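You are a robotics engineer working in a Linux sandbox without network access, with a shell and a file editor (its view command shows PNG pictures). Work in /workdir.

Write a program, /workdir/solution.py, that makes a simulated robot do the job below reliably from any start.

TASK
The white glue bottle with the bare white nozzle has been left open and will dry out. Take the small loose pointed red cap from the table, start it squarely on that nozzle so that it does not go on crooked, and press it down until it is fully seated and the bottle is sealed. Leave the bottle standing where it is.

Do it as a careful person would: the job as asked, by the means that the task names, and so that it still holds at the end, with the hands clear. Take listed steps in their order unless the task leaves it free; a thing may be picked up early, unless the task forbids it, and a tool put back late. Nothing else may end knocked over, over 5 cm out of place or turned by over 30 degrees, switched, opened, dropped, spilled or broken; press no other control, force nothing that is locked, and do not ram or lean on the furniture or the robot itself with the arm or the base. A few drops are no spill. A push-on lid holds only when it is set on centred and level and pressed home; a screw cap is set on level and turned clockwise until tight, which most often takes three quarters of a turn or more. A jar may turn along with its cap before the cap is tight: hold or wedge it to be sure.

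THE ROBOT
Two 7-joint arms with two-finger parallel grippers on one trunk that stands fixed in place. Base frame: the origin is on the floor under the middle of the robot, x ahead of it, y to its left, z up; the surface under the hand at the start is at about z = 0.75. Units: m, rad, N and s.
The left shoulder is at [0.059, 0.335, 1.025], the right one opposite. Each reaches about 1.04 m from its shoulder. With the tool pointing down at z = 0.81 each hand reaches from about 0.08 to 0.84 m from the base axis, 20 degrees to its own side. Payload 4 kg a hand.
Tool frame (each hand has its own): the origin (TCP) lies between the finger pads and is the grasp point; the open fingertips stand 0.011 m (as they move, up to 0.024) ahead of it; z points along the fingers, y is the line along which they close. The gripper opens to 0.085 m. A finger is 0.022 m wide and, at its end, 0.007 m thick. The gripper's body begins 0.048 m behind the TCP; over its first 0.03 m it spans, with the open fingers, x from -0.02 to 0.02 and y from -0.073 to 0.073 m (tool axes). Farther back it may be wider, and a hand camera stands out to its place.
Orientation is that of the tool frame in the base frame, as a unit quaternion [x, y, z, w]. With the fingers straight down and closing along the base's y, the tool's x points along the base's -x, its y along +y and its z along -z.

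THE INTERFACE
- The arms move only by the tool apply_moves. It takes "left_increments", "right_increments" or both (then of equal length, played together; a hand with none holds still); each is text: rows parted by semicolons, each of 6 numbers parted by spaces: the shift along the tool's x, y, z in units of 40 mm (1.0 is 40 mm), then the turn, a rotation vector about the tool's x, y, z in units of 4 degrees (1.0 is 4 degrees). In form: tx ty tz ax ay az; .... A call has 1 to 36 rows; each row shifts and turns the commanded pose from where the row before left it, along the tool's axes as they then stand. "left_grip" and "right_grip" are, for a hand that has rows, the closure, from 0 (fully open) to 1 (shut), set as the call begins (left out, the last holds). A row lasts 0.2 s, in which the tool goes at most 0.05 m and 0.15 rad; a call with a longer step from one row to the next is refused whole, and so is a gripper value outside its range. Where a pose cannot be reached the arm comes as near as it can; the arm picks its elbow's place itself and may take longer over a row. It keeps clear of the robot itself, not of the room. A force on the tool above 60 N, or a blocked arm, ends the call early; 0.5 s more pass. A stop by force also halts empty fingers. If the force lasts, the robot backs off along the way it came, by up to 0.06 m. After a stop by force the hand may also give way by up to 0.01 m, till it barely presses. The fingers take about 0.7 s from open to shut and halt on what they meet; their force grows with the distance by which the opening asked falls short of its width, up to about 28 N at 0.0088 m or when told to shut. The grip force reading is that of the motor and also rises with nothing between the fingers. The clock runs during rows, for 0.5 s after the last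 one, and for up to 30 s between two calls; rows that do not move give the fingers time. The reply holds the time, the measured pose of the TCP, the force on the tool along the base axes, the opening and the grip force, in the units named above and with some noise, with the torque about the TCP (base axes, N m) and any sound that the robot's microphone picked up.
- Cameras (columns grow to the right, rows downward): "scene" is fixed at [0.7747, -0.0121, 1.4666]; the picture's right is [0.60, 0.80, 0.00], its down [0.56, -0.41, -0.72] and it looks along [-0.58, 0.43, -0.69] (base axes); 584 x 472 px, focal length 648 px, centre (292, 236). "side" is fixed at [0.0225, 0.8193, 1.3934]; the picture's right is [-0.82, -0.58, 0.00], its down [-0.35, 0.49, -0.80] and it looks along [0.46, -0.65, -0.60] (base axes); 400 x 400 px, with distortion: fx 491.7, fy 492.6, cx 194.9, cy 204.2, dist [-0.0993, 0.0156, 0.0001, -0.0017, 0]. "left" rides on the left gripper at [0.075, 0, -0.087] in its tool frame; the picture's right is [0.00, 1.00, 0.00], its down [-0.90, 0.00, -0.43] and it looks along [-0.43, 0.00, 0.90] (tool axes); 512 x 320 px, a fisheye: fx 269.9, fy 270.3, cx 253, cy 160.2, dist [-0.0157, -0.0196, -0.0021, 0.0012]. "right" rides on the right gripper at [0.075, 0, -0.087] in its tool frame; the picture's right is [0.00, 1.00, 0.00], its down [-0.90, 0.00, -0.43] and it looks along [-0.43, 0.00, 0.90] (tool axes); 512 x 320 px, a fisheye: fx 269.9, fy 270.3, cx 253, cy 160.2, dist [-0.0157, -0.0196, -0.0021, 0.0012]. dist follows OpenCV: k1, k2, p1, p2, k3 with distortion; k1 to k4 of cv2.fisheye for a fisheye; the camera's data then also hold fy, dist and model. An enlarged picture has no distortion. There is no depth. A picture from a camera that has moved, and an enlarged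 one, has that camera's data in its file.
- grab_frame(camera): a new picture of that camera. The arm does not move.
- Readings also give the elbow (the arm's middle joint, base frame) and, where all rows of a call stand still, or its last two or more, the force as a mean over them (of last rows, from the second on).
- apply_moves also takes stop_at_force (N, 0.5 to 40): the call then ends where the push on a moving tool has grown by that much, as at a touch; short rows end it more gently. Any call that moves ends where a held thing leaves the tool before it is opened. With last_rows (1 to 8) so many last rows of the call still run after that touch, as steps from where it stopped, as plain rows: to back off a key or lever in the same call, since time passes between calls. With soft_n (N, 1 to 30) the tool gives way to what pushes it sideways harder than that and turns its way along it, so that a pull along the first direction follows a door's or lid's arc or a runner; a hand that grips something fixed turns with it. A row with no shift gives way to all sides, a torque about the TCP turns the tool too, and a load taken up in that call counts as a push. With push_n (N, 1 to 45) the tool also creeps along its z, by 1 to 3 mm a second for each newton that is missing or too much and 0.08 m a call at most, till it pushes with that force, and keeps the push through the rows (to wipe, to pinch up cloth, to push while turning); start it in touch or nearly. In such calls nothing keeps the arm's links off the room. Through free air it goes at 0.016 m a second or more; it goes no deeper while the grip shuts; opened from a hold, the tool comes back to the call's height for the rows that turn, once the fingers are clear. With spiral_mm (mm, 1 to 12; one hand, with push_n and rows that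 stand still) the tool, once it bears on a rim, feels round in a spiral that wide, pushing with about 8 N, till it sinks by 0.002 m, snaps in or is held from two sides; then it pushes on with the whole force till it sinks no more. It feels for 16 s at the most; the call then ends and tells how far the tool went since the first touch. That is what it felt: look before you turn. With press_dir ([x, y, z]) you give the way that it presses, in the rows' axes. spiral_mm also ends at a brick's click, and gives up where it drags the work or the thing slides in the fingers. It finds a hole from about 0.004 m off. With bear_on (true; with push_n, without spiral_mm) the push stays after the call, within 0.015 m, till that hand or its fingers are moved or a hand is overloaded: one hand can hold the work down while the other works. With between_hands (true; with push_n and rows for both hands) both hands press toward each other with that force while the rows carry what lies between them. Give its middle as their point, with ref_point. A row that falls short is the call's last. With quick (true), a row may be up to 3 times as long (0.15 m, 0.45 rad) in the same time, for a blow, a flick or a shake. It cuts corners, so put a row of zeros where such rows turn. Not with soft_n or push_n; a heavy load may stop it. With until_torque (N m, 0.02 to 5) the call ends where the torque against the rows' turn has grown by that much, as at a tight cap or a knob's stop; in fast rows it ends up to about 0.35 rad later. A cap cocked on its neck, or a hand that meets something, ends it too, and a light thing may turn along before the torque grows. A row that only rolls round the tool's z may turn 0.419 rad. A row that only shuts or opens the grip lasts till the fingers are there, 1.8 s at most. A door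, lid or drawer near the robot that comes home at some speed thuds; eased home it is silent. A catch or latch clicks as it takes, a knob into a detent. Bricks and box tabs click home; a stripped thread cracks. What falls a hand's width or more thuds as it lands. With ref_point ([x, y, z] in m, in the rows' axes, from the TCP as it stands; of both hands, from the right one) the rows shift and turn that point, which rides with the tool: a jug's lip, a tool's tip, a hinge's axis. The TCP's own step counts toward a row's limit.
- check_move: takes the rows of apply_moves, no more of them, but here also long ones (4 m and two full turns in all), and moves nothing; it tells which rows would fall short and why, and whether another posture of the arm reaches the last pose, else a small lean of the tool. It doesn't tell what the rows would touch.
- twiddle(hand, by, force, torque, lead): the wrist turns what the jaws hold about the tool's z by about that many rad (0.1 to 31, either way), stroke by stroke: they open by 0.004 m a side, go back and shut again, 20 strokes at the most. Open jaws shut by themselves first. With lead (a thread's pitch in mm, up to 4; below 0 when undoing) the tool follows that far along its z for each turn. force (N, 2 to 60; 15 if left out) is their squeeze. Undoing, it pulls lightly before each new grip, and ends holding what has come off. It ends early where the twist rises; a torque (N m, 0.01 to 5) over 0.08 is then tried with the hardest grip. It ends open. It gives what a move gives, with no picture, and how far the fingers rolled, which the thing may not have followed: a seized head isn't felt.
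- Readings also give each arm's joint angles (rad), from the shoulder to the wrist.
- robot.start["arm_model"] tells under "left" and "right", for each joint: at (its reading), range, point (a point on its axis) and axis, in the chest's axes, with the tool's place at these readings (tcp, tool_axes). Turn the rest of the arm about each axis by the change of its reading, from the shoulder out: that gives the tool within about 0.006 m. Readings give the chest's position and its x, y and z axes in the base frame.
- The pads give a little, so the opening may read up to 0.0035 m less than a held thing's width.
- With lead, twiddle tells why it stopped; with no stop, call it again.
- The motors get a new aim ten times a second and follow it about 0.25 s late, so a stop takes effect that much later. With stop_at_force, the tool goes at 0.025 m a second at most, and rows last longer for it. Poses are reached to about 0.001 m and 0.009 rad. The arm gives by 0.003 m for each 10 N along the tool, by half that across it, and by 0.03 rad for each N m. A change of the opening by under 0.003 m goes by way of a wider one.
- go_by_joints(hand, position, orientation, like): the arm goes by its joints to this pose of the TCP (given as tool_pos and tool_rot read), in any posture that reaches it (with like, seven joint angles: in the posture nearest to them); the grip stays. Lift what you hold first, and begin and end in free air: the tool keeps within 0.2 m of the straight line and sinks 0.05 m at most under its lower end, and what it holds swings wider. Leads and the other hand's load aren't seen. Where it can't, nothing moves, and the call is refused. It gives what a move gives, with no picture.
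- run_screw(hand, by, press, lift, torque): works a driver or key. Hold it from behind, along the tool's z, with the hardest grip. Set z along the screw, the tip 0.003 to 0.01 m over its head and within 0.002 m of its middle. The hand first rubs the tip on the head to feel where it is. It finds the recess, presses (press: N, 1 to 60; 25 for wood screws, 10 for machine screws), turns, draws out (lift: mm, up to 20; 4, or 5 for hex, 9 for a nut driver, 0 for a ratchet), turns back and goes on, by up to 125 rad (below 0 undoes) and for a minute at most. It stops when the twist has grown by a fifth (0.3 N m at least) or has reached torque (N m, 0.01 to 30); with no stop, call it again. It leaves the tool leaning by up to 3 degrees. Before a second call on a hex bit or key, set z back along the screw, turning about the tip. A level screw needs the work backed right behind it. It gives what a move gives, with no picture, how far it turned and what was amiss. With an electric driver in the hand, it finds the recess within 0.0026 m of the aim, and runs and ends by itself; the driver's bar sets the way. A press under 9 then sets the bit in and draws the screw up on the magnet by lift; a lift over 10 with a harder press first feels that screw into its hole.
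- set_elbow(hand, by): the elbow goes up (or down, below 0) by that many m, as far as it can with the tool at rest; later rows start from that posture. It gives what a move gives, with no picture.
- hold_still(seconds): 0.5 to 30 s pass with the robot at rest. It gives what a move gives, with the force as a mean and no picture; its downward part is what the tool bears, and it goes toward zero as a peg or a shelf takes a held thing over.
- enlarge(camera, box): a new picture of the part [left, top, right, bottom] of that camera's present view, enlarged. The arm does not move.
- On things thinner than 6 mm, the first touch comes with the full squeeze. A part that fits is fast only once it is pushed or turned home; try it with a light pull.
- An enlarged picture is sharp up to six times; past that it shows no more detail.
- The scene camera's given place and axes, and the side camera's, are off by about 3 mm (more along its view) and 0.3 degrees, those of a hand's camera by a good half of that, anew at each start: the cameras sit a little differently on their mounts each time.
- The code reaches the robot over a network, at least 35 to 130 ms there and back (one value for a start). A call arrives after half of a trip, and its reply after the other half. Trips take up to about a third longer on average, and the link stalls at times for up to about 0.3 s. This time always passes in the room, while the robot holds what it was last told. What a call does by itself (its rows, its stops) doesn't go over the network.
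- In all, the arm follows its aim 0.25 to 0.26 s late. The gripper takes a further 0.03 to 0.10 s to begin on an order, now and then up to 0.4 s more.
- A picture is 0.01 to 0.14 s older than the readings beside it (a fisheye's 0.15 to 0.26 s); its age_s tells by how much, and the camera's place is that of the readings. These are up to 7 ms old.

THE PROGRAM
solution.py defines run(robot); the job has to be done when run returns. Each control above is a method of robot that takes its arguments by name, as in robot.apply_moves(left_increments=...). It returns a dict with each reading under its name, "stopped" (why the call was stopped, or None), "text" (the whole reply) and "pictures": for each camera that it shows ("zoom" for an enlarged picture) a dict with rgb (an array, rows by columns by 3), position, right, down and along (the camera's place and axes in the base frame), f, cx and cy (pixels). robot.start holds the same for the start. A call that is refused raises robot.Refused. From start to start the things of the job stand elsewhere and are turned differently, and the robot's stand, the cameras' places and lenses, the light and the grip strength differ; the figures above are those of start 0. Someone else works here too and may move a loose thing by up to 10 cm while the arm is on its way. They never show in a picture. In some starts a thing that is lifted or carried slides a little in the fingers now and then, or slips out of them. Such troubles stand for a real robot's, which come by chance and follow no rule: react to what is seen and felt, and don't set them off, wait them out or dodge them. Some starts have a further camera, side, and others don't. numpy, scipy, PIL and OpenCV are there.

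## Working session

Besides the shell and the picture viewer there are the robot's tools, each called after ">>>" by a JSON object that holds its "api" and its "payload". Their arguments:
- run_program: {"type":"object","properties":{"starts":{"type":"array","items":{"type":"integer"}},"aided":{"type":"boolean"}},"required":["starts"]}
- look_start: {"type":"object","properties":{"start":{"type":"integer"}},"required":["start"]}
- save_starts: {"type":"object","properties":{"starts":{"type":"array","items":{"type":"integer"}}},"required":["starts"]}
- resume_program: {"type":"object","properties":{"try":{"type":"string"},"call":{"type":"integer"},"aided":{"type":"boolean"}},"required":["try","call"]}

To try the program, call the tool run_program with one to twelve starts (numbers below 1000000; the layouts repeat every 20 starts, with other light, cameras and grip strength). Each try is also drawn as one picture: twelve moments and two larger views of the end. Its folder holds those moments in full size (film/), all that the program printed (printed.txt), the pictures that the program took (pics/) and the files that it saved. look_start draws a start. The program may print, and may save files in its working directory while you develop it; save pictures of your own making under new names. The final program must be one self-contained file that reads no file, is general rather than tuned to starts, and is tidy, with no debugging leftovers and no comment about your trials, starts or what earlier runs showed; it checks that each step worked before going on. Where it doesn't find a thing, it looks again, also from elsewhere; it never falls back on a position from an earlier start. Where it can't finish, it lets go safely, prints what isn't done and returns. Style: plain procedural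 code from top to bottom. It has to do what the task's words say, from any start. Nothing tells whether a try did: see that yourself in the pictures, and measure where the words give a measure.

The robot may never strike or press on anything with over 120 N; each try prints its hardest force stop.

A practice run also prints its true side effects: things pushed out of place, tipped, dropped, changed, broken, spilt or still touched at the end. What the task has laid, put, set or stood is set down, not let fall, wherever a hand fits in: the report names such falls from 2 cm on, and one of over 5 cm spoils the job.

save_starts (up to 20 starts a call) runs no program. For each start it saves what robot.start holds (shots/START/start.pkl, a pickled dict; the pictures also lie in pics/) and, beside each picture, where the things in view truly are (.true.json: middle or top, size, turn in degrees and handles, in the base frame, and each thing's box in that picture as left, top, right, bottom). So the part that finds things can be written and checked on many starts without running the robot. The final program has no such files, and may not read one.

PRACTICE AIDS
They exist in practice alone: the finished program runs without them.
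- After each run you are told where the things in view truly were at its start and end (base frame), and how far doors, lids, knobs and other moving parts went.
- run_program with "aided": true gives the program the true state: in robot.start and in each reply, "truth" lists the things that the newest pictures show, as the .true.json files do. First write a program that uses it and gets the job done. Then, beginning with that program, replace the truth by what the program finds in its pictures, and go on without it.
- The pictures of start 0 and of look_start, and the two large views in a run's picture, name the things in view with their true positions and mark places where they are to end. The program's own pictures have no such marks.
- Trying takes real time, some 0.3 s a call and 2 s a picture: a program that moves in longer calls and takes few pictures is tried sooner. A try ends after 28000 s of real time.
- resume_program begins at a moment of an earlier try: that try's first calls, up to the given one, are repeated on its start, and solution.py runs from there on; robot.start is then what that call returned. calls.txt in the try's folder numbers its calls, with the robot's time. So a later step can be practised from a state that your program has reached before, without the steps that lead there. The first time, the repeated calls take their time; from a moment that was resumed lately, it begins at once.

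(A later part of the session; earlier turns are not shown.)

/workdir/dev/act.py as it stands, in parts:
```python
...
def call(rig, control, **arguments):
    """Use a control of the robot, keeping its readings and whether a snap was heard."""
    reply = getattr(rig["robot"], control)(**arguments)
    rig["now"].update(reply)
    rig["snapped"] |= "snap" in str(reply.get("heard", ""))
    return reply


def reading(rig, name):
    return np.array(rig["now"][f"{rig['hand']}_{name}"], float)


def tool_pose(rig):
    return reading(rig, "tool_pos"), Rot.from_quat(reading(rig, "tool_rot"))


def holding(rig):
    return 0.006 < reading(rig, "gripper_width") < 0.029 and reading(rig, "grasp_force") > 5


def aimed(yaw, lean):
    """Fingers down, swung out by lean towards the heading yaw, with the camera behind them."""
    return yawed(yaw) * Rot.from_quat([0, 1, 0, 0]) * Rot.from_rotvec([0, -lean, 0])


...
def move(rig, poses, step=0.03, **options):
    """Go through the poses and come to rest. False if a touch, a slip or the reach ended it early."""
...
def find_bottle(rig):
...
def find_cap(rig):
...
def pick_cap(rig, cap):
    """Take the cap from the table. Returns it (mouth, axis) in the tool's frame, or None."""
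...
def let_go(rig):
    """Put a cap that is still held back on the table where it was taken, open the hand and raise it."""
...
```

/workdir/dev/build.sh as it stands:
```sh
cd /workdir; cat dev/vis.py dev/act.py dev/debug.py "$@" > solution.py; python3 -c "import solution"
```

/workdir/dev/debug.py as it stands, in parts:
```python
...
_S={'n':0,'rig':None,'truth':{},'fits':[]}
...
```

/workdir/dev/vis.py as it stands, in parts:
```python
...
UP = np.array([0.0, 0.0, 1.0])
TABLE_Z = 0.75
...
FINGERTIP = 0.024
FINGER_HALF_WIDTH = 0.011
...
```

```bash
cd /workdir; grep -v "match\|resting\|noreach\|loose_cap ((\|measure_loose_cap (" runs/012_start7/log.txt | cut -c1-220 | head -60; echo ======; grep -v "match\|resting\|noreach" runs/012_start5/log.txt | cut -c1-220 | head -24
```

```text
0.0 find_cap ([0.6962, 0.0095, 0.7491],[0.0022, -0.0039, 1.0])   T [0.7, 0.007, 0.763] t0
23.1 travel_to_best (0.231,left,[0.6961, 0.0096, 0.7755],R[0.15, -0.09, -0.98],-0.524,0.175)  [0.6963, 0.0086, 0.916][0.3, -0.7, 0.1] T [0.7, 0.007, 0.763] t0
   ! 36.4 ['stopped in row 7 (left hand): the force on the tool changed by as much as was asked; the c'] [0.7039, 0.0072, 0.7744] [0.7, -0.3, 0.4] 0.0359
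40.5 grip_loose_cap ([0.0056, -0.0002, 0.0277],[-0.1825, -0.0026, -0.9832])  [0.7039, 0.007, 0.7766][0.0, 0.2, 0.9] T [0.7, 0.009, 0.765] t5
41.9 measure_held_cap ([0.0048, 0.002, 0.0265],[-0.1439, -0.038, -0.9889]) #8 sh 91 91 92 85 89 91 87 c [0.704, 0.0085, 0.7741] t2.8 w 0.0157 T [0.7, 0.009, 0.777] t5
48.4 travel_to_best (0.0755,left,[0.4913, -0.216, 0.8855],R[0.09, -0.12, -0.99])  [0.4914, -0.2153, 0.9312][-0.2, 0.2, -0.8] T [0.488, -0.213, 0.916] t4
48.4 measure_held_cap ([0.007, 0.0021, 0.0275],[-0.0829, 0.0209, -0.9963]) #9 sh 74 72 76 81 72 75 82 c [0.4896, -0.2115, 0.9154] t4.9 w 0.0142 T [0.488, -0.213, 0.916] t4
48.4 measure_nozzle [0.498, -0.2135, 0.7492] #10 sh 82  T [0.496, -0.214, 0.814] t0
53.2 measure_held_cap ([0.0072, 0.0026, 0.027],[-0.0749, 0.0204, -0.997]) #11 sh 78 72 75 81 72 74 81 c [0.498, -0.2126, 0.9024] t0.5 w 0.0142 T [0.496, -0.214, 0.902] t2
53.2 measure_nozzle [0.498, -0.2131, 0.7497] #12 sh 87  T [0.496, -0.214, 0.814] t0
   ! 57.9 ['stopped in row 6 (left hand): the force on the tool changed by as much as was asked; the c'] [0.4998, -0.2189, 0.8941] [0.1, 0.1, 1.4] 0.0126
58.9 lower_onto_nozzle False  [0.4998, -0.2189, 0.8942][-0.4, -0.5, 0.2] T [0.495, -0.214, 0.873] t3
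60.5 measure_held_cap ([0.0101, 0.0021, 0.0287],[-0.0197, 0.0301, -0.9994]) #14 sh 64 53 65 68 74 69 55 c [0.4955, -0.2118, 0.9233] t3.6 w 0.0126 T [0.496, -0.215, 0.919] t3
74.0 travel_to_best (2.6,left,[0.487, -0.2235, 0.8874],R[0.03, -0.02, -1.0])  [0.4859, -0.2233, 0.9333][-0.2, -0.1, 0.0] T [0.488, -0.215, 0.911] t9
74.0 measure_held_cap ([0.0125, 0.003, 0.0286],[0.024, -0.0861, -0.996]) #15 sh 67 55 63 65 73 63 54 c [0.4905, -0.2115, 0.9169] t7.3 w 0.0123 T [0.488, -0.215, 0.911] t9
74.0 measure_nozzle [0.4971, -0.2152, 0.7497] #16 sh 86  T [0.495, -0.214, 0.815] t0
   ! 76.0 ['left hand out of reach, approached as far as the arm can: row 3 (row 3: joint 4 at its end'] [0.4893, -0.2237, 0.9249] [0.6, -0.7, 0.0] 0.0123
77.1 measure_held_cap ([0.0129, 0.0028, 0.0273],[0.0478, -0.0831, -0.9954]) #17 sh 67 68 62 52 71 61 52 c [0.4933, -0.2112, 0.9108] t4.7 w 0.0123 T [0.491, -0.215, 0.903] t7
77.1 measure_nozzle [0.4971, -0.2154, 0.7494] #18 sh 74  T [0.495, -0.214, 0.815] t0
   ! 78.7 ['left hand out of reach, approached as far as the arm can: row 1 (row 1: joint 4 at its end'] [0.489, -0.223, 0.9242] [0.3, 0.5, 0.1] 0.0123
79.7 measure_held_cap ([0.0132, 0.0027, 0.0263],[0.0642, -0.0795, -0.9948]) #19 sh 66 57 61 49 70 60 55 c [0.4928, -0.2094, 0.9106] t5.0 w 0.0123 T [0.49, -0.214, 0.902] t7
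79.7 measure_nozzle [0.4969, -0.2152, 0.7495] #20 sh 74  T [0.495, -0.214, 0.815] t0
   ! 81.2 ['left hand out of reach, approached as far as the arm can: row 1 (row 1: joint 4 at its end'] [0.4891, -0.2228, 0.9233] [-0.3, 0.0, 0.3] 0.0123
82.3 measure_held_cap ([0.0135, 0.0028, 0.0257],[0.0751, -0.0738, -0.9944]) #21 sh 58 63 63 50 72 64 55 c [0.4932, -0.2089, 0.9102] t5.3 w 0.0123 T [0.49, -0.214, 0.901] t7
82.3 measure_nozzle [0.4972, -0.2151, 0.7492] #22 sh 74  T [0.495, -0.214, 0.815] t0
   ! 83.8 ['left hand out of reach, approached as far as the arm can: row 1 (row 1: joint 4 at its end'] [0.4879, -0.2232, 0.9222] [0.0, 0.5, -0.9] 0.0123
84.9 measure_held_cap ([0.0154, 0.0027, 0.0217],[0.1204, -0.1056, -0.9871]) #23 sh 67 64 65 54 65 65 55 60 67 49 60 64 54 c [0.4917, -0.2068, 0.9128] t8.3 w 0.0123 T [0.489, -0.214, 0.9] t7
84.9 measure_nozzle [0.4971, -0.2153, 0.749] #24 sh 72  T [0.495, -0.214, 0.815] t0
   ! 87.1 ['left hand out of reach, approached as far as the arm can: row 1 (row 1: joint 4 at its end'] [0.487, -0.2224, 0.9209] [0.7, 0.5, 0.0] 0.0123
88.1 measure_held_cap ([0.0163, 0.003, 0.0186],[0.1528, -0.1161, -0.9814]) #25 sh 71 73 67 51 71 69 49 c [0.4915, -0.2044, 0.9148] t10.0 w 0.0123 T [0.488, -0.213, 0.899] t7
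88.1 measure_nozzle [0.4972, -0.2153, 0.7495] #26 sh 70  T [0.495, -0.214, 0.815] t0
   ! 89.7 ['left hand out of reach, approached as far as the arm can: row 1 (row 1: joint 4 at its end'] [0.4873, -0.2223, 0.9201] [0.0, 0.1, -0.9] 0.0123
95.8 measure_held_cap ([0.0126, 0.0036, 0.0283],[0.0325, -0.079, -0.9963]) #28 sh 64 53 63 69 73 60 53 c [0.4899, -0.2063, 0.9232] t3.7 w 0.0123 T [0.487, -0.21, 0.917] t8
95.8 travel_to_best None  [0.4854, -0.2189, 0.939][-0.4, 0.1, 0.6] T [0.487, -0.21, 0.917] t8
95.8 measure_held_cap ([0.0129, 0.0035, 0.0275],[0.0459, -0.0779, -0.9959]) #30 sh 62 56 59 59 75 61 54 c [0.4899, -0.2059, 0.924] t4.0 w 0.0123 T [0.487, -0.21, 0.916] t8
95.8 travel_to_best None  [0.4854, -0.2189, 0.939][-0.4, 0.1, 0.6] T [0.487, -0.21, 0.916] t8
95.8 measure_held_cap ([0.0132, 0.0035, 0.0265],[0.063, -0.0744, -0.9952]) #32 sh 60 59 61 52 78 60 53 c [0.49, -0.2054, 0.9251] t4.5 w 0.0123 T [0.487, -0.21, 0.916] t8
   ! 111.3 ['stopped in row 6 (left hand): the force on the tool changed by as much as was asked; the c'] [0.7044, 0.0053, 0.7882] [-0.2, -0.5, 0.6] 0.0122
116.9 let_go None  [0.7038, 0.0059, 0.9401][0.4, 0.0, -0.2] T [0.7, 0.006, 0.763] t0
116.9 find_cap ([0.6968, 0.0091, 0.7492],[0.0007, -0.0043, 1.0])   T [0.7, 0.006, 0.763] t0
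120.2 travel_to_best (0.231,left,[0.6966, 0.0091, 0.7755],R[0.15, -0.09, -0.98],-0.524,0.175)  [0.6968, 0.0095, 0.9153][0.4, 0.4, -0.2] T [0.7, 0.006, 0.763] t0
   ! 136.4 ['stopped in row 8 (left hand): the force on the tool changed by as much as was asked; the c'] [0.7034, 0.0065, 0.7744] [-0.1, -0.2, 0.2] 0.0359
140.6 grip_loose_cap ([0.0048, 0.0004, 0.0281],[-0.1801, -0.0007, -0.9836])  [0.7036, 0.0066, 0.7766][-0.1, -0.1, -0.3] T [0.7, 0.007, 0.765] t8
141.9 measure_held_cap ([0.0027, 0.0024, 0.0284],[-0.1598, -0.108, -0.9812]) #40 sh 81 82 81 41 81 83 79 c [0.706, 0.0064, 0.7736] t6.3 w 0.0156 T [0.7, 0.007, 0.778] t8
148.4 travel_to_best (0.0898,left,[0.4894, -0.2121, 0.8872],R[0.09, -0.17, -0.98])  [0.4896, -0.2117, 0.9308][0.5, 0.6, -0.6] T [0.474, -0.199, 0.969] t49
148.4 measure_held_cap None #41 sh 15 17 14 16 11 17 22 12 15 16 8 8 11 
150.2 measure_held_cap None #43 sh 16 19 14 15 9 14 23 10 16 16 7 8 11 
   ! 160.6 ['stopped in row 14 (left hand): the force on the tool changed by as much as was asked; the '] [0.7045, 0.0065, 0.7749] [-0.5, 0.7, 0.6] 0.0113
166.1 let_go None  [0.704, 0.0062, 0.9396][-0.4, 1.2, 1.1] T [0.686, 0.016, 0.756] t97
166.1 find_cap ([0.6933, 0.0168, 0.7551],[-0.9558, 0.2673, -0.1224])   T [0.686, 0.016, 0.756] t97
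170.7 travel_to_best (2.29,left,[0.6806, 0.0204, 0.7755],R[0.17, -0.05, -0.98],-0.273,0.175)  [0.6812, 0.0199, 0.9153][-0.7, -0.1, 0.1] T [0.686, 0.016, 0.756] t97
   ! 186.0 ['stopped in row 8 (left hand): the force on the tool changed by as much as was asked; the c'] [0.6882, 0.0187, 0.7746] [-0.1, 0.2, 0.2] 0.036
190.2 grip_loose_cap ([-0.0096, -0.0008, 0.0232],[0.9989, -0.0002, -0.0477])  [0.688, 0.0186, 0.777][0.1, -0.5, 1.1] T [0.684, 0.019, 0.756] t99
191.5 measure_held_cap ([-0.0075, 0.002, 0.0219],[0.9965, -0.0826, -0.0113]) #51 sh 77 47 77 48 77 77 47 c [0.6868, 0.0209, 0.7658] t99.3 w 0.0157 T [0.684, 0.02, 0.767] t99
203.8 travel_to_best (2.7,left,[0.4811, -0.1941, 0.8664],R[0.5, -0.87, -0.01])  [0.4828, -0.1971, 0.9122][-0.1, -0.4, 0.6] T [0.494, -0.214, 0.916] t2
203.8 measure_held_cap ([-0.01, 0.002, 0.022],[0.9904, -0.1338, 0.0352]) #52 sh 85 85 80 45 89 83 39 c [0.4936, -0.2168, 0.9144] t3.7 w 0.0151 T [0.494, -0.214, 0.916] t2
203.8 measure_nozzle [0.4946, -0.2163, 0.7485] #53 sh 89  T [0.495, -0.214, 0.815] t0
207.2 measure_held_cap ([-0.0103, 0.0018, 0.0224],[0.9869, -0.1435, 0.0742]) #54 sh 91 87 69 53 87 81 33 c [0.4953, -0.2171, 0.9011] t2.1 w 0.0151 T [0.495, -0.214, 0.903] t2
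207.2 measure_nozzle [0.4951, -0.2162, 0.7487] #55 sh 79  T [0.495, -0.214, 0.815] t0
   ! 213.5 ['stopped in row 6 (left hand): the force on the tool changed by as much as was asked; the c'] [0.4837, -0.1965, 0.8709] [-0.1, -0.2, 0.7] 0.0151
======
0.0 find_cap ([0.7316, 0.0489, 0.7475],[0.0048, -0.0059, 1.0])   T [0.735, 0.042, 0.763] t0
35.6 travel_to_best (2.97,left,[0.7309, 0.0532, 0.7763],R[0.06, -0.34, -0.94],-1.4,0.349)  [0.7299, 0.0536, 0.9161][-0.1, 0.0, -0.4] T [0.735, 0.042, 0.763] t0
37.6 measure_loose_cap ([0.7362, 0.0385, 0.7454],[0.0026, -0.0021, 1.0])   T [0.735, 0.042, 0.763] t0
44.5 measure_loose_cap ([0.7362, 0.0385, 0.7468],[-0.0019, -0.0007, 1.0])   T [0.735, 0.042, 0.763] t0
49.6 measure_loose_cap ([0.7363, 0.0385, 0.7472],[-0.001, -0.0002, 1.0])   T [0.735, 0.042, 0.763] t0
   ! 51.9 ['stopped in row 7 (left hand): the force on the tool changed by as much as was asked; the c'] [0.735, 0.042, 0.7754] [0.3, -0.1, 0.4] 0.0363
56.3 grip_loose_cap ([0.0068, 0.0005, 0.0295],[-0.3454, 0.001, -0.9385])  [0.7351, 0.0422, 0.7773][0.2, -0.5, -0.2] T [0.735, 0.042, 0.764] t3
57.8 measure_held_cap ([0.0061, 0.0003, 0.0287],[-0.3599, -0.0587, -0.9311]) #8 sh 94 91 92 92 89 93 92 c [0.7366, 0.0381, 0.7727] t3.6 w 0.0157 T [0.736, 0.042, 0.776] t3
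   ! 62.1 ['heard: thud', 'stopped in row 15 (left hand): the held thing left the tool; the commanded pose is now the'] [0.6916, 0.009, 0.9282] [-0.5, -0.1, -0.5] 0.0
63.2 travel_to_best (0.278,left,[0.668, -0.0097, 0.8875],R[0.28, -0.23, -0.93])  [0.6924, 0.0101, 0.9286][-0.1, -0.4, -0.6] T [0.715, 0.026, 0.763] t0
63.2 measure_held_cap None  
66.4 let_go None  [0.6923, 0.01, 0.9401][0.7, 0.3, -0.2] T [0.715, 0.026, 0.763] t0
66.4 find_cap ([0.7109, 0.0325, 0.7476],[0.0031, -0.0061, 1.0])   T [0.715, 0.026, 0.763] t0
72.8 travel_to_best (7.63,left,[0.7109, 0.041, 0.7763],R[0.0, -0.5, -0.87],-1.57,0.524)  [0.7121, 0.0417, 0.9154][-0.8, -0.3, -0.5] T [0.715, 0.026, 0.763] t0
74.4 measure_loose_cap ([0.7152, 0.0212, 0.7456],[0.0006, -0.0036, 1.0])   T [0.715, 0.026, 0.763] t0
74.4 grip_loose_cap None  [0.7121, 0.0417, 0.9152][0.5, 0.1, 1.1] T [0.715, 0.026, 0.763] t0
77.9 let_go None  [0.7116, 0.041, 0.9408][-0.3, 0.3, -0.3] T [0.715, 0.026, 0.763] t0
77.9 find_cap ([0.7108, 0.0327, 0.7473],[0.0029, -0.0069, 1.0])   T [0.715, 0.026, 0.763] t0
82.7 travel_to_best (7.57,left,[0.7109, 0.0411, 0.7763],R[0.0, -0.5, -0.87],-1.57,0.524)  [0.7113, 0.0409, 0.9174][0.2, 0.2, 0.6] T [0.715, 0.026, 0.763] t0
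84.3 measure_loose_cap ([0.715, 0.0211, 0.7456],[-0.0002, -0.0043, 1.0])   T [0.715, 0.026, 0.763] t0
84.3 grip_loose_cap None  [0.7114, 0.0409, 0.9176][0.3, 0.2, 0.8] T [0.715, 0.026, 0.763] t0
87.8 let_go None  [0.711, 0.0414, 0.9392][-0.1, 0.8, 0.4] T [0.715, 0.026, 0.763] t0
87.8 find_cap ([0.7108, 0.0327, 0.7473],[0.003, -0.0071, 1.0])   T [0.715, 0.026, 0.763] t0
92.8 travel_to_best (7.58,left,[0.7109, 0.0411, 0.7763],R[0.0, -0.5, -0.87],-1.57,0.524)  [0.7114, 0.0411, 0.9159][0.1, 0.8, 0.0] T [0.715, 0.026, 0.763] t0
```

```bash
cd /workdir; grep "held_cap\|  !" runs/012_start2/log.txt | cut -c1-200; cat > dev/e2.py <<'EOF'
def grasp_pose(spot, yaw, lean):
    turn = aimed(yaw, lean)
    return spot + (FINGER_HALF_WIDTH - XO) * np.sin(lean) * UP - turn.apply([XO, 0, FINGERTIP]), turn
_so=set_opening
def set_opening(rig,w): _so(rig,w if w else ASK)
def st(rig):
    call(rig,'grab_frame',camera=rig['hand'])
    p,R=tool_pose(rig); t=_S['truth']['spare glue cap']
    return '%s t%d w%.1f f%d'%((1000*R.inv().apply(t['centre']-p)).round().astype(int).tolist(),t['tilt'],1000*reading(rig,'gripper_width'),reading(rig,'grasp_force'))
def run(robot):
    global XO,ASK
    rig = {"robot": robot, "now": dict(robot.start), "hand": "left", "table": TABLE_Z, "bottle": None,
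           "free_spot": None, "picked_at": None, "midway": 0.0, "started": False, "snapped": False}
    find_bottle(rig)
    for XO,ASK in ((0,0.0125),(0,0),(0,0.0125),(0,0),(0.004,0)):
        cap=find_cap(rig)
        if cap is None or cap[1][2]<.5: break
        held=pick_cap(rig,cap)
        out=[st(rig)]
        for k in range(6):
            if not holding(rig): break
            if k in(0,3): call(rig,'hold_still',seconds=5)
            else: move(rig,[(tool_pose(rig)[0]+d,tool_pose(rig)[1]) for d in ([0,0,.06],[-.0,-0.04,.06],[0,0,0])],0.025)
            out.append(st(rig))
        print(XO,ASK,' | '.join(out))
        let_go(rig)
EOF
bash dev/build.sh dev/e2.py
```

```text
   ! 43.2 ['stopped in row 7 (left hand): the force on the tool changed by as much as was asked; the c'] [0.3903, 0.5495, 0.7746] [-0.4, 0.6, 0.6] 0.0366
48.7 measure_held_cap ([0.0018, -0.0011, 0.0284],[-0.1155, -0.0736, -0.9906]) #9 sh 89 90 89 89 89 90 26 c [0.3936, 0.5483, 0.7721] t5.5 w 0.0156 T [0.392, 0.549, 0.775] t6
   ! 54.9 ['stopped in row 25 (left hand): the held thing left the tool; the commanded pose is now the'] [0.4343, 0.2467, 0.9335] [0.0, 0.1, -0.2] 0.0
55.9 measure_held_cap None  
   ! 83.0 ['stopped in row 7 (left hand): the force on the tool changed by as much as was asked; the c'] [0.4283, 0.3163, 0.7744] [-0.1, 0.2, 0.5] 0.0362
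88.6 measure_held_cap ([0.0044, -0.0005, 0.0271],[-0.1971, 0.0199, -0.9802]) #19 sh 85 80 86 86 79 84 86 c [0.429, 0.3158, 0.7741] t1.6 w 0.0163 T [0.428, 0.317, 0.777] t1
92.8 measure_held_cap ([0.0046, -0.0007, 0.0257],[-0.1862, 0.0222, -0.9823]) #20 sh 91 91 90 93 91 90 93 c [0.438, 0.2292, 0.9186] t0.6 w 0.0163 T [0.438, 0.23, 0.92] t1
96.2 measure_held_cap ([0.0043, -0.0007, 0.0257],[-0.1745, 0.0131, -0.9846]) #22 sh 91 94 92 90 93 91 91 c [0.4399, 0.2314, 0.9007] t0.8 w 0.0163 T [0.44, 0.232, 0.903] t0
   ! 102.7 ['stopped in row 6 (left hand): the force on the tool changed by as much as was asked; the c'] [0.44, 0.2312, 0.885] [-0.1, -0.5, 0.3] 0.0163
   ! 120.1 ['heard: snap'] [0.4395, 0.232, 0.8856] [0.4, 0.2, 8.2] 0.0154
```

>>> {"api": "run_program", "payload": {"starts": [7,0], "aided": true}}

```text
start 7: the program ran to its end; ended at 167 s after 129 calls; force stops 0; side effects: spare glue/cap tipped; picture: runs/013_start7/film.png
truly, at the start (base frame, m): spare glue bottle middle [0.496, -0.214, 0.814], turned -148.0 degrees; spare glue cap middle [0.7, 0.007, 0.763], turned 45.0 degrees; batch card middle [0.589, -0.384, 0.75], turned -163.0 degrees; count key middle [0.677, -0.258, 0.804], slid to -0.0 (shut 0.0, open 0.006); rubber stamp middle [0.585, -0.483, 0.789], turned 107.0 degrees; clear key middle [0.693, -0.242, 0.803], slid to -0.0 (shut 0.0, open 0.006); ink pad middle [0.492, -0.513, 0.758], turned 45.0 degrees; tally counter middle [0.686, -0.255, 0.773], turned 45.0 degrees; paste cap middle [0.768, -0.182, 0.765], turned 67.0 degrees
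truly, at the end (base frame, m): spare glue bottle middle [0.496, -0.214, 0.814], turned -148.0 degrees; spare glue cap middle [0.694, -0.043, 0.756], turned 66.0 degrees; paste cap middle [0.768, -0.182, 0.765], turned 67.0 degrees; clear key middle [0.693, -0.242, 0.803], slid to -0.0 (shut 0.0, open 0.006); count key middle [0.677, -0.258, 0.804], slid to -0.0 (shut 0.0, open 0.006); tape dispenser middle [0.917, -0.133, 0.782], turned 137.0 degrees; tally counter middle [0.686, -0.255, 0.773], turned 45.0 degrees; paper paste bottle middle [0.821, -0.205, 0.765], turned 67.0 degrees; tape roll middle [0.93, -0.145, 0.802], turned to -0.0 degrees (shut 0.0, open 360.0); pen cap middle [0.948, -0.103, 0.757], turned 44.0 degrees; ballpoint pen middle [0.99, -0.138, 0.755], turned 44.0 degrees; clear plastic bag middle [1.055, -0.04, 0.772]; green plastic bag middle [1.049, -0.023, 0.75]; banded pouch stack middle [1.062, -0.067, 0.774], turned 45.0 degrees; ink pad middle [0.492, -0.513, 0.758], turned 45.0 degrees; rubber stamp middle [0.585, -0.483, 0.789], turned 107.0 degrees
truly, parts that move: count key slides from 0 (shut) to 6 (open) mm: -0 at the start, -0 to -0 on the way, -0 at the end; clear key slides from 0 (shut) to 6 (open) mm: -0 at the start, -0 to -0 on the way, -0 at the end; tape roll turns from 0 (shut) to 360 (open) degrees: -0 at the start, -0 to -0 on the way, -0 at the end
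0 0.0125 [1, -1, 10] t7 w15.5 f11 | [1, -1, 10] t7 w15.5 f11 | [1, -1, 11] t8 w15.5 f10 | [1, -1, 10] t8 w15.5 f10 | [1, -1, 10] t8 w15.5 f10 | [8, -8, 37] t8 w12.0 f0
0 0 [0, 1, 11] t5 w16.6 f39 | [0, 1, 11] t5 w16.6 f40 | [-1, -1, 12] t3 w16.0 f39 | [2, 0, 25] t7 w12.2 f40 | [2, 0, 25] t7 w12.0 f39 | [2, 0, 25] t6 w12.0 f40 | [1, 0, 25] t5 w12.0 f39
0 0.0125 [1, 1, 11] t5 w15.6 f8 | [0, 1, 10] t5 w15.6 f8 | [0, 1, 11] t5 w15.6 f8 | [-12, -37, 35] t97 w12.6 f0

start 0: the program ran to its end; ended at 311 s after 222 calls; force stops 0; side effects: none; picture: runs/013_start0/film.png
truly, at the start (base frame, m): spare glue bottle middle [0.443, 0.293, 0.814], turned 27.0 degrees; spare glue cap middle [0.39, 0.55, 0.763], turned 90.0 degrees; paste cap middle [0.572, 0.465, 0.765], turned 112.0 degrees; clear key middle [0.561, 0.369, 0.803], slid to -0.0 (shut 0.0, open 0.006); count key middle [0.561, 0.346, 0.804], slid to -0.0 (shut 0.0, open 0.006); tape roll middle [0.66, 0.606, 0.802], turned to -0.0 degrees (shut 0.0, open 360.0); tape dispenser middle [0.642, 0.605, 0.782], turned -178.0 degrees; ink pad middle [0.61, 0.035, 0.758], turned 90.0 degrees; batch card middle [0.588, 0.195, 0.75], turned -118.0 degrees; paper paste bottle middle [0.625, 0.486, 0.765], turned 112.0 degrees; tally counter middle [0.565, 0.355, 0.773], turned 90.0 degrees; rubber stamp middle [0.655, 0.122, 0.789], turned 152.0 degrees; pen cap middle [0.643, 0.648, 0.757], turned 89.0 degrees; ballpoint pen middle [0.697, 0.653, 0.755], turned 89.0 degrees; clear plastic bag middle [0.674, 0.768, 0.772]; banded pouch stack middle [0.698, 0.754, 0.774], turned 90.0 degrees
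truly, at the end (base frame, m): spare glue bottle middle [0.443, 0.293, 0.814], turned 27.0 degrees; spare glue cap middle [0.394, 0.559, 0.763], turned 98.0 degrees; paste cap middle [0.572, 0.465, 0.765], turned 112.0 degrees; clear key middle [0.561, 0.369, 0.803], slid to -0.0 (shut 0.0, open 0.006); tape dispenser middle [0.642, 0.605, 0.782], turned -178.0 degrees; count key middle [0.561, 0.346, 0.804], slid to -0.0 (shut 0.0, open 0.006); tape roll middle [0.66, 0.606, 0.802], turned to -0.0 degrees (shut 0.0, open 360.0); paper paste bottle middle [0.625, 0.486, 0.765], turned 112.0 degrees; tally counter middle [0.565, 0.355, 0.773], turned 90.0 degrees; ballpoint pen middle [0.697, 0.653, 0.755], turned 89.0 degrees; clear plastic bag middle [0.674, 0.768, 0.772]; green plastic bag middle [0.657, 0.776, 0.75]; banded pouch stack middle [0.698, 0.754, 0.774], turned 90.0 degrees
truly, parts that move: clear key slides from 0 (shut) to 6 (open) mm: -0 at the start, -0 to -0 on the way, -0 at the end; count key slides from 0 (shut) to 6 (open) mm: -0 at the start, -0 to -0 on the way, -0 at the end; tape roll turns from 0 (shut) to 360 (open) degrees: -0 at the start, -0 to -0 on the way, -0 at the end
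0 0.0125 [-3, 1, 12] t8 w15.0 f7 | [-3, 1, 12] t8 w15.0 f6 | [-2, 2, 12] t8 w15.0 f7 | [-3, 1, 12] t8 w15.0 f6 | [-3, 1, 12] t8 w15.0 f6 | [-3, 1, 12] t8 w15.0 f7 | [-3, 1, 12] t8 w15.0 f7
0 0 [-1, 0, 12] t6 w15.4 f27 | [-1, 0, 12] t6 w15.4 f27 | [-1, 1, 11] t6 w15.4 f27 | [-2, 0, 11] t6 w15.4 f28 | [-1, 0, 12] t6 w15.4 f28 | [-1, 0, 12] t6 w15.4 f27 | [-1, 0, 11] t6 w15.4 f28
0 0.0125 [-1, 1, 13] t3 w14.9 f6 | [-1, 1, 13] t3 w14.9 f6 | [-2, 0, 13] t2 w14.9 f6 | [-2, 0, 13] t2 w14.9 f6 | [-2, 0, 13] t2 w14.9 f6 | [-2, 0, 12] t2 w14.9 f6 | [-1, 0, 13] t2 w14.9 f6
0 0 [-1, 2, 11] t12 w15.7 f27 | [-1, 2, 11] t12 w15.7 f27 | [-1, 2, 11] t12 w15.7 f27 | [-1, 2, 11] t12 w15.2 f27 | [-1, 2, 11] t11 w15.2 f27 | [-1, 2, 11] t11 w15.2 f27 | [-1, 1, 11] t11 w15.2 f28
0.004 0 [3, 1, 11] t12 w15.3 f27 | [3, 1, 11] t12 w15.3 f27 | [2, 1, 12] t12 w15.3 f28 | [2, 0, 11] t12 w15.3 f28 | [2, 0, 11] t12 w15.3 f28 | [2, 1, 11] t12 w15.3 f27 | [2, 1, 12] t12 w15.3 f28
```

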